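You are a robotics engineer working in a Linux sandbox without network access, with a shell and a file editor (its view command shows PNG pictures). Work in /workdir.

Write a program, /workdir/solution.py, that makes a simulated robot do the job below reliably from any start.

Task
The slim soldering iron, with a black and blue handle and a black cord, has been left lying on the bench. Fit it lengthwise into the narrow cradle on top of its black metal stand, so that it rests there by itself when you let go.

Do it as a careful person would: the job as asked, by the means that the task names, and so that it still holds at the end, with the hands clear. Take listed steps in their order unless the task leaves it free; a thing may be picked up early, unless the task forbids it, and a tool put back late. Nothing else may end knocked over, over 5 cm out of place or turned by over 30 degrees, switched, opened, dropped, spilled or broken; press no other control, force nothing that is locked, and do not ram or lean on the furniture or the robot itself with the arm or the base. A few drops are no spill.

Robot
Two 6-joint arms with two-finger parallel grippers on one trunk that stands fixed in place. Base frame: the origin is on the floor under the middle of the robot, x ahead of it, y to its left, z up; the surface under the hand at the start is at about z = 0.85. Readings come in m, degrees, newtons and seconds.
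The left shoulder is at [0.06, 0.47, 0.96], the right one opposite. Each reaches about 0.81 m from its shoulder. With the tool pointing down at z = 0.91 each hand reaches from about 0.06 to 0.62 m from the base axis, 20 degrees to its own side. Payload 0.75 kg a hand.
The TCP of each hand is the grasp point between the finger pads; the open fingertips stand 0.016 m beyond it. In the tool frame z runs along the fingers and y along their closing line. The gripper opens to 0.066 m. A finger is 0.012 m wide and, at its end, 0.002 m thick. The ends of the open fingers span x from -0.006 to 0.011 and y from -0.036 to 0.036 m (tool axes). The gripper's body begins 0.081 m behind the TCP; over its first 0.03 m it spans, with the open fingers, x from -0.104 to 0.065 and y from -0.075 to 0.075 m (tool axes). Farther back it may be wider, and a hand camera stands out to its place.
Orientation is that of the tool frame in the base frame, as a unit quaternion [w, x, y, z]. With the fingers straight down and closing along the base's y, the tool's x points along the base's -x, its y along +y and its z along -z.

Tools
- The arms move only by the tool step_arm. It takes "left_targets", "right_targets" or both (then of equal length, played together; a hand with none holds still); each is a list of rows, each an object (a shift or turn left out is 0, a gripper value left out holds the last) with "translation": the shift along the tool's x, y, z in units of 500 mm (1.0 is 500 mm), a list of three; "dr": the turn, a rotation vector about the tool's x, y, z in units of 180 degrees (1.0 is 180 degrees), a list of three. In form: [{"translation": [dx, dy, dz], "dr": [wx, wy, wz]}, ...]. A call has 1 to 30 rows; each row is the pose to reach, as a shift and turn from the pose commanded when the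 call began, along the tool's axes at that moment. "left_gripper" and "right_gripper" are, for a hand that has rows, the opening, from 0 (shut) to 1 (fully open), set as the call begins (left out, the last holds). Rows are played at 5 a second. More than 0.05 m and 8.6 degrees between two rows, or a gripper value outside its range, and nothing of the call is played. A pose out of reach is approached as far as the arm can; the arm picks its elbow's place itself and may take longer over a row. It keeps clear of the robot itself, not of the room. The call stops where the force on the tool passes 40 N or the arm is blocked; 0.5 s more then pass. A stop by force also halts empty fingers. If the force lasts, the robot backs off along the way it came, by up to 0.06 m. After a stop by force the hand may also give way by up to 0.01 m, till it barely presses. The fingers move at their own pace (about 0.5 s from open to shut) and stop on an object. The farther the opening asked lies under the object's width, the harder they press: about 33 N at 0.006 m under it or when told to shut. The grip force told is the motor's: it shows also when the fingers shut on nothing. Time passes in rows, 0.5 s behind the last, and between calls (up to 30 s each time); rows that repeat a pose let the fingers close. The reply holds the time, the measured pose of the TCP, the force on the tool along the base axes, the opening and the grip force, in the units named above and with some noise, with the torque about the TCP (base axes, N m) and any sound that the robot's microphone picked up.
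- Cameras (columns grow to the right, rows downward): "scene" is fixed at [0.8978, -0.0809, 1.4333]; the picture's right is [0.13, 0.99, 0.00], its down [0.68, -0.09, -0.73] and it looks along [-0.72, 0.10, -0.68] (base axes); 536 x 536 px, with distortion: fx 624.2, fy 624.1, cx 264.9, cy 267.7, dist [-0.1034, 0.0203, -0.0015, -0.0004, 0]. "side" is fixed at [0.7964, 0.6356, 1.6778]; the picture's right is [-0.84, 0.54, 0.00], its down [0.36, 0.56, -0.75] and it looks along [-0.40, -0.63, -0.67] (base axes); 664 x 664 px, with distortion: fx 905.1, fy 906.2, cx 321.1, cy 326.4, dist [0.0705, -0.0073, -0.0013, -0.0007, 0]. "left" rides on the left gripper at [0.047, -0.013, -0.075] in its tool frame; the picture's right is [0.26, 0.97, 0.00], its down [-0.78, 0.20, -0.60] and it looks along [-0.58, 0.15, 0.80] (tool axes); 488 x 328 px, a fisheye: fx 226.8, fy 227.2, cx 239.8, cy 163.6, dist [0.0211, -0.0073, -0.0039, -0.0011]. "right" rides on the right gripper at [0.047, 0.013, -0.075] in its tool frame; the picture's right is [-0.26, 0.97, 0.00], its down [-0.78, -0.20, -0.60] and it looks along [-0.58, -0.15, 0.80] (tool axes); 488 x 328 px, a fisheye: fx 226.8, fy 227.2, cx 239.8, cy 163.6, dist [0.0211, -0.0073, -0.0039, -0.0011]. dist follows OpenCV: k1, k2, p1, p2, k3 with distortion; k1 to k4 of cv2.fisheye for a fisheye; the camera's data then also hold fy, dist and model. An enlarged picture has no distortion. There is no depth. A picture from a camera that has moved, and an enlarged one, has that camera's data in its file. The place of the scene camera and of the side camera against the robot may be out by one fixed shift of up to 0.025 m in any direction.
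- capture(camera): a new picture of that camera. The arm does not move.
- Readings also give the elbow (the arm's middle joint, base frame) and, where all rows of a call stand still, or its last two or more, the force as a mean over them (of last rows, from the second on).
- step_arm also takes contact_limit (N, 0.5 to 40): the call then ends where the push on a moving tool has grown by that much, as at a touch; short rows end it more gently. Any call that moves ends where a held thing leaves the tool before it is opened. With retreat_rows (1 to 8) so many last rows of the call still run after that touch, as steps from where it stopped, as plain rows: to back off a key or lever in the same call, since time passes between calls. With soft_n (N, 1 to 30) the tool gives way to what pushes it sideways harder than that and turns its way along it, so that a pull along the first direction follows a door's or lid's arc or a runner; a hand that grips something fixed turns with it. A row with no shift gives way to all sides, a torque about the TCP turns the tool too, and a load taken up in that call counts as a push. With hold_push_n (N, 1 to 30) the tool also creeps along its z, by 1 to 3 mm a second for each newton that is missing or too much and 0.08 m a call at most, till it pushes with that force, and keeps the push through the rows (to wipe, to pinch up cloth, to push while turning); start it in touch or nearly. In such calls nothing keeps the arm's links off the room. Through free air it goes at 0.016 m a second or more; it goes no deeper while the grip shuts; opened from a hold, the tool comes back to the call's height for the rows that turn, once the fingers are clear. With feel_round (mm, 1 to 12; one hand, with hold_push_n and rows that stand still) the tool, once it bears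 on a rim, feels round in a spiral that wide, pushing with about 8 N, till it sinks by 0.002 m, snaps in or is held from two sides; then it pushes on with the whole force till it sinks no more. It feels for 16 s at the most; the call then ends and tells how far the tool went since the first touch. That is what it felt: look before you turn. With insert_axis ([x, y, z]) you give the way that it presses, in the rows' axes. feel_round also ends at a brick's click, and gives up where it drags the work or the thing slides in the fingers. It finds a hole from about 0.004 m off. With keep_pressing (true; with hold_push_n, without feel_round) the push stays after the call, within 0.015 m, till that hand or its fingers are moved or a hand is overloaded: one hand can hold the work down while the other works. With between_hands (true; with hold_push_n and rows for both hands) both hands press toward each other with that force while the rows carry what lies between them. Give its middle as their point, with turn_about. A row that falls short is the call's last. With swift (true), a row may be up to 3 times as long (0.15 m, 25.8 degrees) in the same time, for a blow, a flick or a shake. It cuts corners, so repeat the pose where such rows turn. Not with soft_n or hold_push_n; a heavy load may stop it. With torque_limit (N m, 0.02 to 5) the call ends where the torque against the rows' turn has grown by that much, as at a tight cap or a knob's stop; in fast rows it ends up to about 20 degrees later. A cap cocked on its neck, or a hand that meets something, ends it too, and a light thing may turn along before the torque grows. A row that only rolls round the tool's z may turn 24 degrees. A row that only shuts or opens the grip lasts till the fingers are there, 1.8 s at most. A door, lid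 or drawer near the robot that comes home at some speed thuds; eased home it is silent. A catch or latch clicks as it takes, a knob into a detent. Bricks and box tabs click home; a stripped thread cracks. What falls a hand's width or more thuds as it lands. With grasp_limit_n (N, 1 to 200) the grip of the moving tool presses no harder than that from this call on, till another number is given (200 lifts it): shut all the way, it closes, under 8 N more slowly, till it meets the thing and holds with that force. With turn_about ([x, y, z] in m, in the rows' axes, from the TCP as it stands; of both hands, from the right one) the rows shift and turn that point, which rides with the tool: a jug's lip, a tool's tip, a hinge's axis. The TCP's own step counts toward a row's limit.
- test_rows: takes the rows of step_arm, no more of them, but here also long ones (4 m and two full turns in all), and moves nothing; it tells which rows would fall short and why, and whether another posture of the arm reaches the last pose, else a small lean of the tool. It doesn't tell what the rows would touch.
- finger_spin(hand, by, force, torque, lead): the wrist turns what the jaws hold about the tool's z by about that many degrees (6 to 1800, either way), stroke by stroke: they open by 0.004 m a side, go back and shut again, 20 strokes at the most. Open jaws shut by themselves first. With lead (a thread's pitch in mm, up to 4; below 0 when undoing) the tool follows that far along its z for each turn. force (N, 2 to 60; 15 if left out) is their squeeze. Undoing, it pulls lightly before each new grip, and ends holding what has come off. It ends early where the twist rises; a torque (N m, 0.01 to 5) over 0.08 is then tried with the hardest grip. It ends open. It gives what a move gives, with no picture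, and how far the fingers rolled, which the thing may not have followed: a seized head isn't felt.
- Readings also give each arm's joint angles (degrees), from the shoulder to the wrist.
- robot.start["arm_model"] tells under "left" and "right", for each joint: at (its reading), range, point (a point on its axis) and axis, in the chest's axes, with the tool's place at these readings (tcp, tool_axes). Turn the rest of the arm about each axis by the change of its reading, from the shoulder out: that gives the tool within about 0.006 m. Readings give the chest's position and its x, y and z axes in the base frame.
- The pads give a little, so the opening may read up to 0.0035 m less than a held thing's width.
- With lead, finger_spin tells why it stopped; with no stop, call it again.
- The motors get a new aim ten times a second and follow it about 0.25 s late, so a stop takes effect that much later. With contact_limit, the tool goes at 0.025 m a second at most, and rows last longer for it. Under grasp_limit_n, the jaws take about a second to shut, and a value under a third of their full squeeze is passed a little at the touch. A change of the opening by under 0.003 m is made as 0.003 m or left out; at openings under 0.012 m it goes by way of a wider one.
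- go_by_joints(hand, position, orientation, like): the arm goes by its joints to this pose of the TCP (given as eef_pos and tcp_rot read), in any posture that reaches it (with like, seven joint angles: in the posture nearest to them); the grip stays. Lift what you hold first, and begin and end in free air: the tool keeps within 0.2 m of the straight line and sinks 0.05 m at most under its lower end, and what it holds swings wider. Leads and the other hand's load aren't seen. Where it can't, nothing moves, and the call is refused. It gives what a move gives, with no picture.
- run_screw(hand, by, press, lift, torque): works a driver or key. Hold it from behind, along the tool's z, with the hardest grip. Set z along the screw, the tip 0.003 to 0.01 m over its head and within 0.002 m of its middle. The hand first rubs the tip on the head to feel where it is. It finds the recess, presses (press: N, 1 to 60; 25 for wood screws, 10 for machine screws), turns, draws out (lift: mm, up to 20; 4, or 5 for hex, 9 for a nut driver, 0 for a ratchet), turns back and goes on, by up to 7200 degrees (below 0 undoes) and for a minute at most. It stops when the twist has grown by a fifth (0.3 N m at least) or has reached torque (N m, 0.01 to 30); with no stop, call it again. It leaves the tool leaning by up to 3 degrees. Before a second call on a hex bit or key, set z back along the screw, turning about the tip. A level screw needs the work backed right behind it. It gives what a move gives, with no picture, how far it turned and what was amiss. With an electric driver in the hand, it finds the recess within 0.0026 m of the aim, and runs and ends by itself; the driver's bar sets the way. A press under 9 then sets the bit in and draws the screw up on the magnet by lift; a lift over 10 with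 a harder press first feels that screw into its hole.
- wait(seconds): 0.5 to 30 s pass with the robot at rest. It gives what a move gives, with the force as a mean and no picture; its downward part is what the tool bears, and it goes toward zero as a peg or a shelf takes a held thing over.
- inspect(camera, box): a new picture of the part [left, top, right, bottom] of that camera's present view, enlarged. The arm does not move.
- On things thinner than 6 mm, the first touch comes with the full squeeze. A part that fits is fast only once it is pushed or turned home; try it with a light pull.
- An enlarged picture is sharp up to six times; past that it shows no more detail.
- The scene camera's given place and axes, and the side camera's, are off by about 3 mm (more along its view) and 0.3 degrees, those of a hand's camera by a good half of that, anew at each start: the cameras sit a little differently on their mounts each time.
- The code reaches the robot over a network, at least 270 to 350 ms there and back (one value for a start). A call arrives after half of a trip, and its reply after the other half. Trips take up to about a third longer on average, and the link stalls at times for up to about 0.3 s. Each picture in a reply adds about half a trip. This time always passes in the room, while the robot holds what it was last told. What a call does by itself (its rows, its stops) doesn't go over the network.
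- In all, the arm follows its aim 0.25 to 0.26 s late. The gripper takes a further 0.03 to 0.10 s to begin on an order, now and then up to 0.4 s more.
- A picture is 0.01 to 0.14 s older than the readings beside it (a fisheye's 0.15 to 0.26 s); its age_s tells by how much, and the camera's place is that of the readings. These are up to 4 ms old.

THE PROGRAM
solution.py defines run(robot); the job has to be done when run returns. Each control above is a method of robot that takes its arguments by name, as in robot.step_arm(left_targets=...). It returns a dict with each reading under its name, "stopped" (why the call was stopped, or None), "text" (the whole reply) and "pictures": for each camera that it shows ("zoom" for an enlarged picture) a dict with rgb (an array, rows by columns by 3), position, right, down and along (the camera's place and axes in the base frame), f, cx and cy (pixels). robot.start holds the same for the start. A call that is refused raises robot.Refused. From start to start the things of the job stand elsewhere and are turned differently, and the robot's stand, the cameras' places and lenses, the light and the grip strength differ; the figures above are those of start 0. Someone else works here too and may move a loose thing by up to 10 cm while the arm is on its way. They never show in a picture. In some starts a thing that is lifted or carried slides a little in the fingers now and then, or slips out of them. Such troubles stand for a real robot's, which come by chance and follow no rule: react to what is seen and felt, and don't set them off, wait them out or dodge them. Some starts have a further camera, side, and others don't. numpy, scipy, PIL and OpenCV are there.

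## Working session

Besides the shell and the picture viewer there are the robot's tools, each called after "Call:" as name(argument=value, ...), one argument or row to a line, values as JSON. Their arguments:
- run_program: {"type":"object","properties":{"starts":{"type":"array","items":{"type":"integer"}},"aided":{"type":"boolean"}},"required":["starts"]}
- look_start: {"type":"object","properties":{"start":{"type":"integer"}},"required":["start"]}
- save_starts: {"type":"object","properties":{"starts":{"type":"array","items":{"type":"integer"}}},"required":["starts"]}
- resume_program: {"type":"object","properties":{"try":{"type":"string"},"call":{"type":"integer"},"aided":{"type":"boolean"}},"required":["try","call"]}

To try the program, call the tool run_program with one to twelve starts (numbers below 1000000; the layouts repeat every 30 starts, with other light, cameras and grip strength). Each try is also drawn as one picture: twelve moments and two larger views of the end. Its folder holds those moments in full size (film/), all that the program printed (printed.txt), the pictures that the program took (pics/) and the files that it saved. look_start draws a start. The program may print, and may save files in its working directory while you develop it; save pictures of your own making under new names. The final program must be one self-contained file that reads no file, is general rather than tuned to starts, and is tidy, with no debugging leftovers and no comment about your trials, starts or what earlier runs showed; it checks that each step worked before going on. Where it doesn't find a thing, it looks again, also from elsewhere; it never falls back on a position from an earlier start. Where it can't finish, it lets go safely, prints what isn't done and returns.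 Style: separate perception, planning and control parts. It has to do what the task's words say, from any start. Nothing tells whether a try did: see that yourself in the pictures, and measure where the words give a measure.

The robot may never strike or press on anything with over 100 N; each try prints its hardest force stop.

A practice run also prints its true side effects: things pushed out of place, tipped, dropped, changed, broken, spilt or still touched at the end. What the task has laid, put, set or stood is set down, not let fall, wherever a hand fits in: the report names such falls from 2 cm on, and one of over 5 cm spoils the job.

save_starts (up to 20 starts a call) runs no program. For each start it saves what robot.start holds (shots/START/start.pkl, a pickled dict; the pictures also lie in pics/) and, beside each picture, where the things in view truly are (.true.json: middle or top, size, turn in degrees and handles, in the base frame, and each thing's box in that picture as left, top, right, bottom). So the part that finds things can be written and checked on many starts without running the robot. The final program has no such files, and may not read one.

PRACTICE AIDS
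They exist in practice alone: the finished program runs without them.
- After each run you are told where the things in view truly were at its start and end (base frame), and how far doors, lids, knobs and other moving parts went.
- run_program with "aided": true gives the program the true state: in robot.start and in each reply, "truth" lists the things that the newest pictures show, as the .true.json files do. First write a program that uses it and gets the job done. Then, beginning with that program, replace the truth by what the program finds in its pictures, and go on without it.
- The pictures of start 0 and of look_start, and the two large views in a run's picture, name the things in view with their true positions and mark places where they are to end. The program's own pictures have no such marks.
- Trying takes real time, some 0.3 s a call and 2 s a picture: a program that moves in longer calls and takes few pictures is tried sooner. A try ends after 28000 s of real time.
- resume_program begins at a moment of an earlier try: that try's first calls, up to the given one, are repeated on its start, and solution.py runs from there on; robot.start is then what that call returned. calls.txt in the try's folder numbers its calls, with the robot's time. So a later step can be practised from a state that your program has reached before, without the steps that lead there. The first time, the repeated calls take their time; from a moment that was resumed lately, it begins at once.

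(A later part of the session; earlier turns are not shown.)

View /workdir/end_036.png

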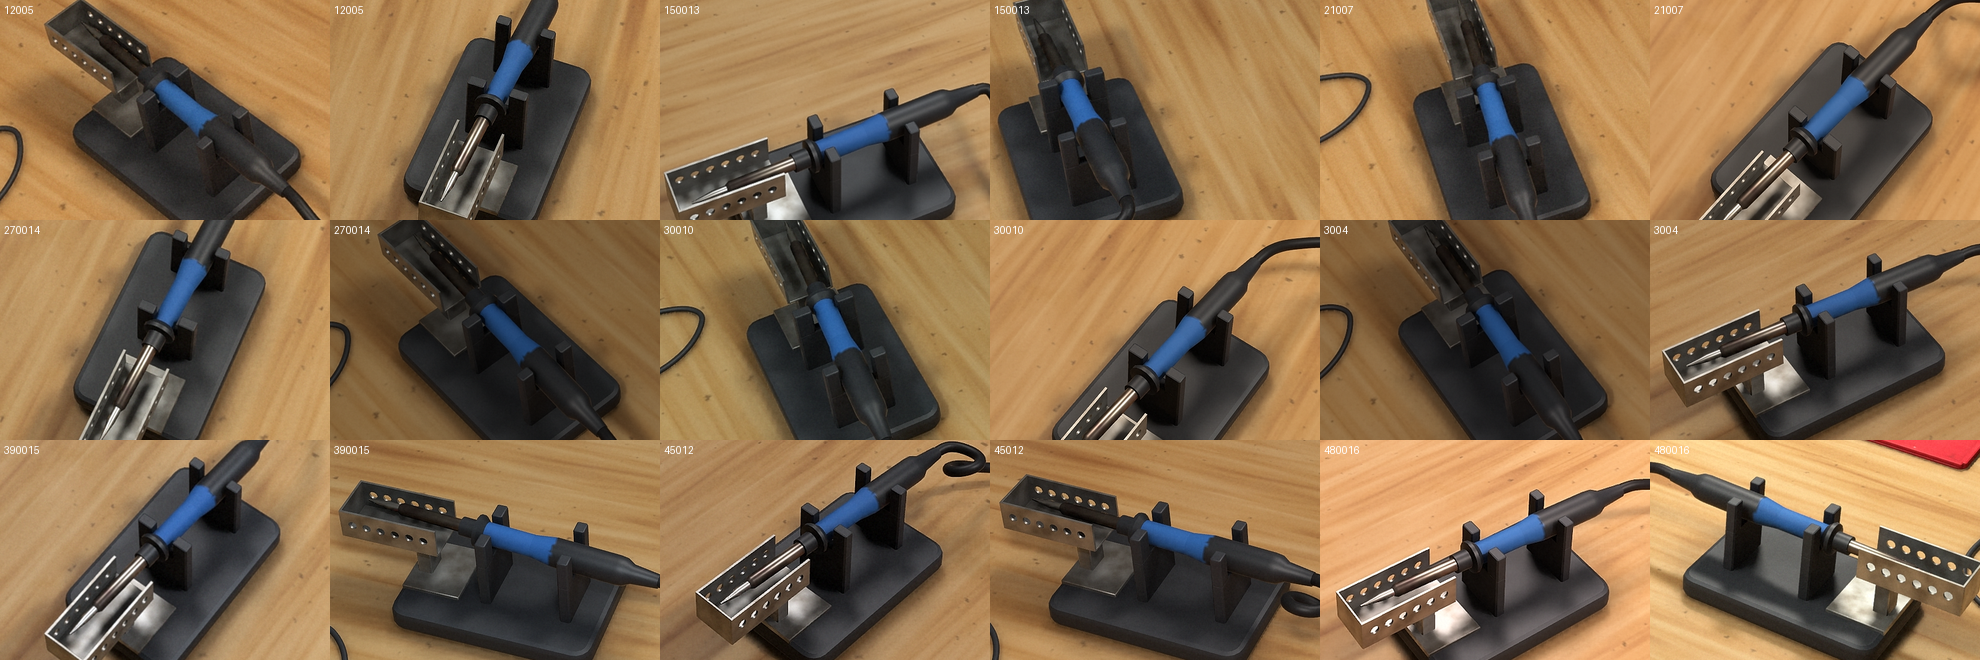

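View /workdir/end_037.png

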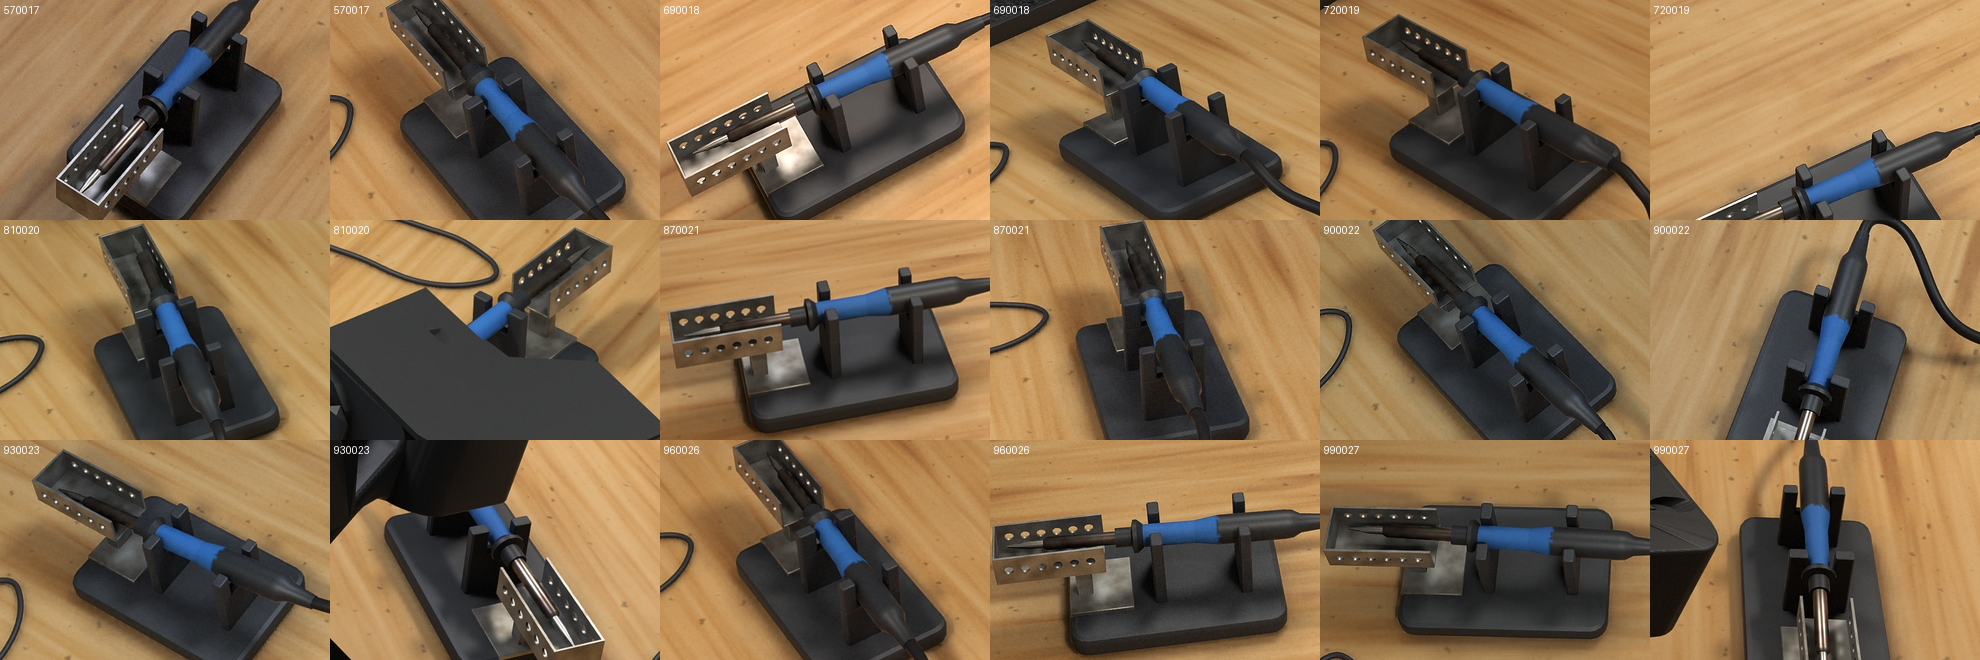

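View /workdir/runs/037_start960026/film.png

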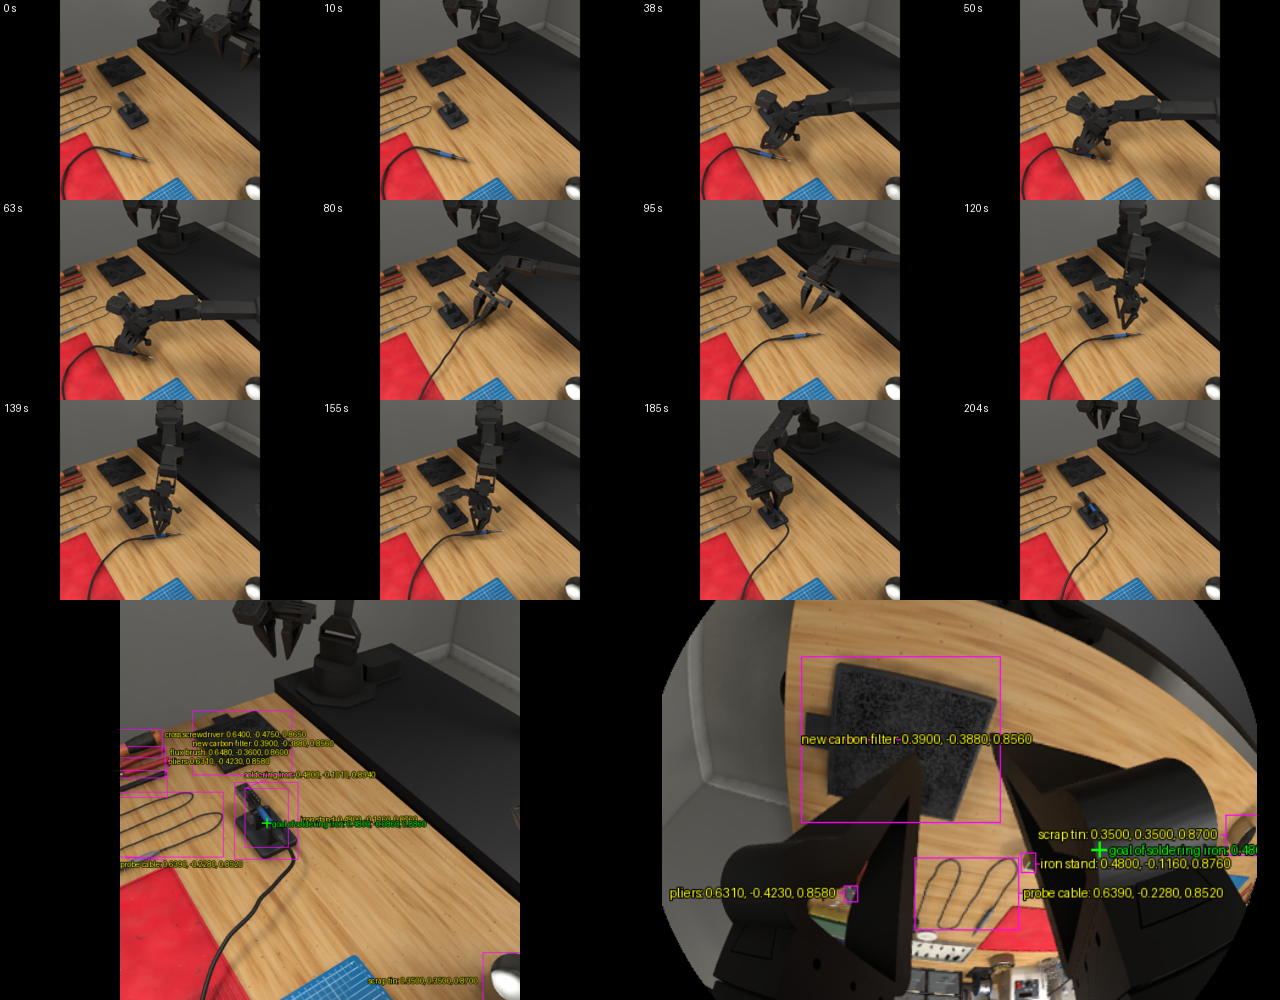

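```bash
cd /workdir && awk '{printf "%s:%s:%s ", $1,$2,substr($4,1,4)} END{print ""}' runs/037_start960026/calls.txt; head -3 runs/037_start960026/calls.txt; ls runs/037_start960026/pics | head -30 | tr '\n' ' '; f=$(ls runs/037_start960026/pics/*left.json | head -1); cat $f | head -c 600
```

```text
1:4.4:step 2:9.2:step 3:9.6:capt 4:10.0:capt 5:12.0:insp 6:13.0:capt 7:13.5:capt 8:14.9:insp 9:15.7:insp 10:16.2:insp 11:16.8:insp 12:17.3:insp 13:28.2:step 14:28.5:insp 15:29.0:insp 16:30.0:insp 17:30.6:insp 18:31.1:capt 19:37.7:step 20:38.0:insp 21:38.5:insp 22:39.1:capt 23:42.4:step 24:44.2:step 25:46.1:step 26:46.4:insp 27:46.9:insp 28:47.4:capt 29:50.4:step 30:52.2:step 31:54.1:step 32:56.7:step 33:58.7:step 34:60.5:step 35:63.2:step 36:65.6:step 37:65.9:insp 38:66.4:insp 39:66.9:capt 40:69.0:step 41:75.1:step 42:75.4:insp 43:75.9:insp 44:79.1:step 45:79.4:insp 46:79.9:insp 47:80.3:capt 48:83.3:step 49:85.2:step 50:87.6:step 51:89.8:step 52:92.4:step 53:94.8:step 54:100.9:step 55:101.2:insp 56:101.7:insp 57:103.0:capt 58:103.4:capt 59:105.8:insp 60:106.7:insp 61:107.3:insp 62:107.9:insp 63:108.4:insp 64:120.1:step 65:120.4:insp 66:120.9:insp 67:122.4:insp 68:122.8:insp 69:123.3:capt 70:130.7:step 71:131.1:insp 72:131.6:insp 73:132.1:capt 74:135.3:step 75:137.2:step 76:139.0:step 77:139.3:insp 78:139.8:insp 79:140.3:capt 80:142.8:step 81:144.7:step 82:146.7:step 83:148.9:step 84:151.0:step 85:152.8:step 86:155.4:step 87:157.5:step 88:157.9:insp 89:158.3:insp 90:158.8:capt 91:166.6:step 92:166.9:insp 93:167.4:insp 94:167.9:capt 95:172.3:step 96:174.2:step 97:174.4:insp 98:174.9:insp 99:175.4:capt 100:179.6:step 101:179.9:insp 102:180.4:insp 103:180.9:capt 104:184.7:step 105:185.0:insp 106:185.4:insp 107:185.9:capt 108:189.1:step 109:191.7:step 110:194.2:step 111:194.5:insp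 112:194.9:insp 113:195.5:capt 114:202.5:step 115:202.8:insp 116:203.3:insp 
1 4.4 s step_arm
2 9.2 s step_arm
3 9.6 s capture
000_left.json 000_left.png 000_right.json 000_right.png 000_scene.json 000_scene.png 000_side.json 000_side.png 004_scene.json 004_scene.png 005_side.json 005_side.png 006_zoom.json 006_zoom.png 007_scene.json 007_scene.png 008_side.json 008_side.png 009_zoom.json 009_zoom.png 010_zoom.json 010_zoom.png 011_zoom.json 011_zoom.png 012_zoom.json 012_zoom.png 013_zoom.json 013_zoom.png 016_zoom.json 016_zoom.png {"position": [0.2227, 0.0949, 1.199], "right": [-0.2555, 0.9667, 0.0128], "down": [0.781, 0.1986, 0.5922], "along": [0.5699, 0.1614, -0.8058], "f": 226.8, "cx": 239.8, "cy": 163.6, "fy": 227.2, "dist": [0.0211, -0.0073, -0.0039, -0.0011], "model": "fisheye", "age_s": 0.172}
```

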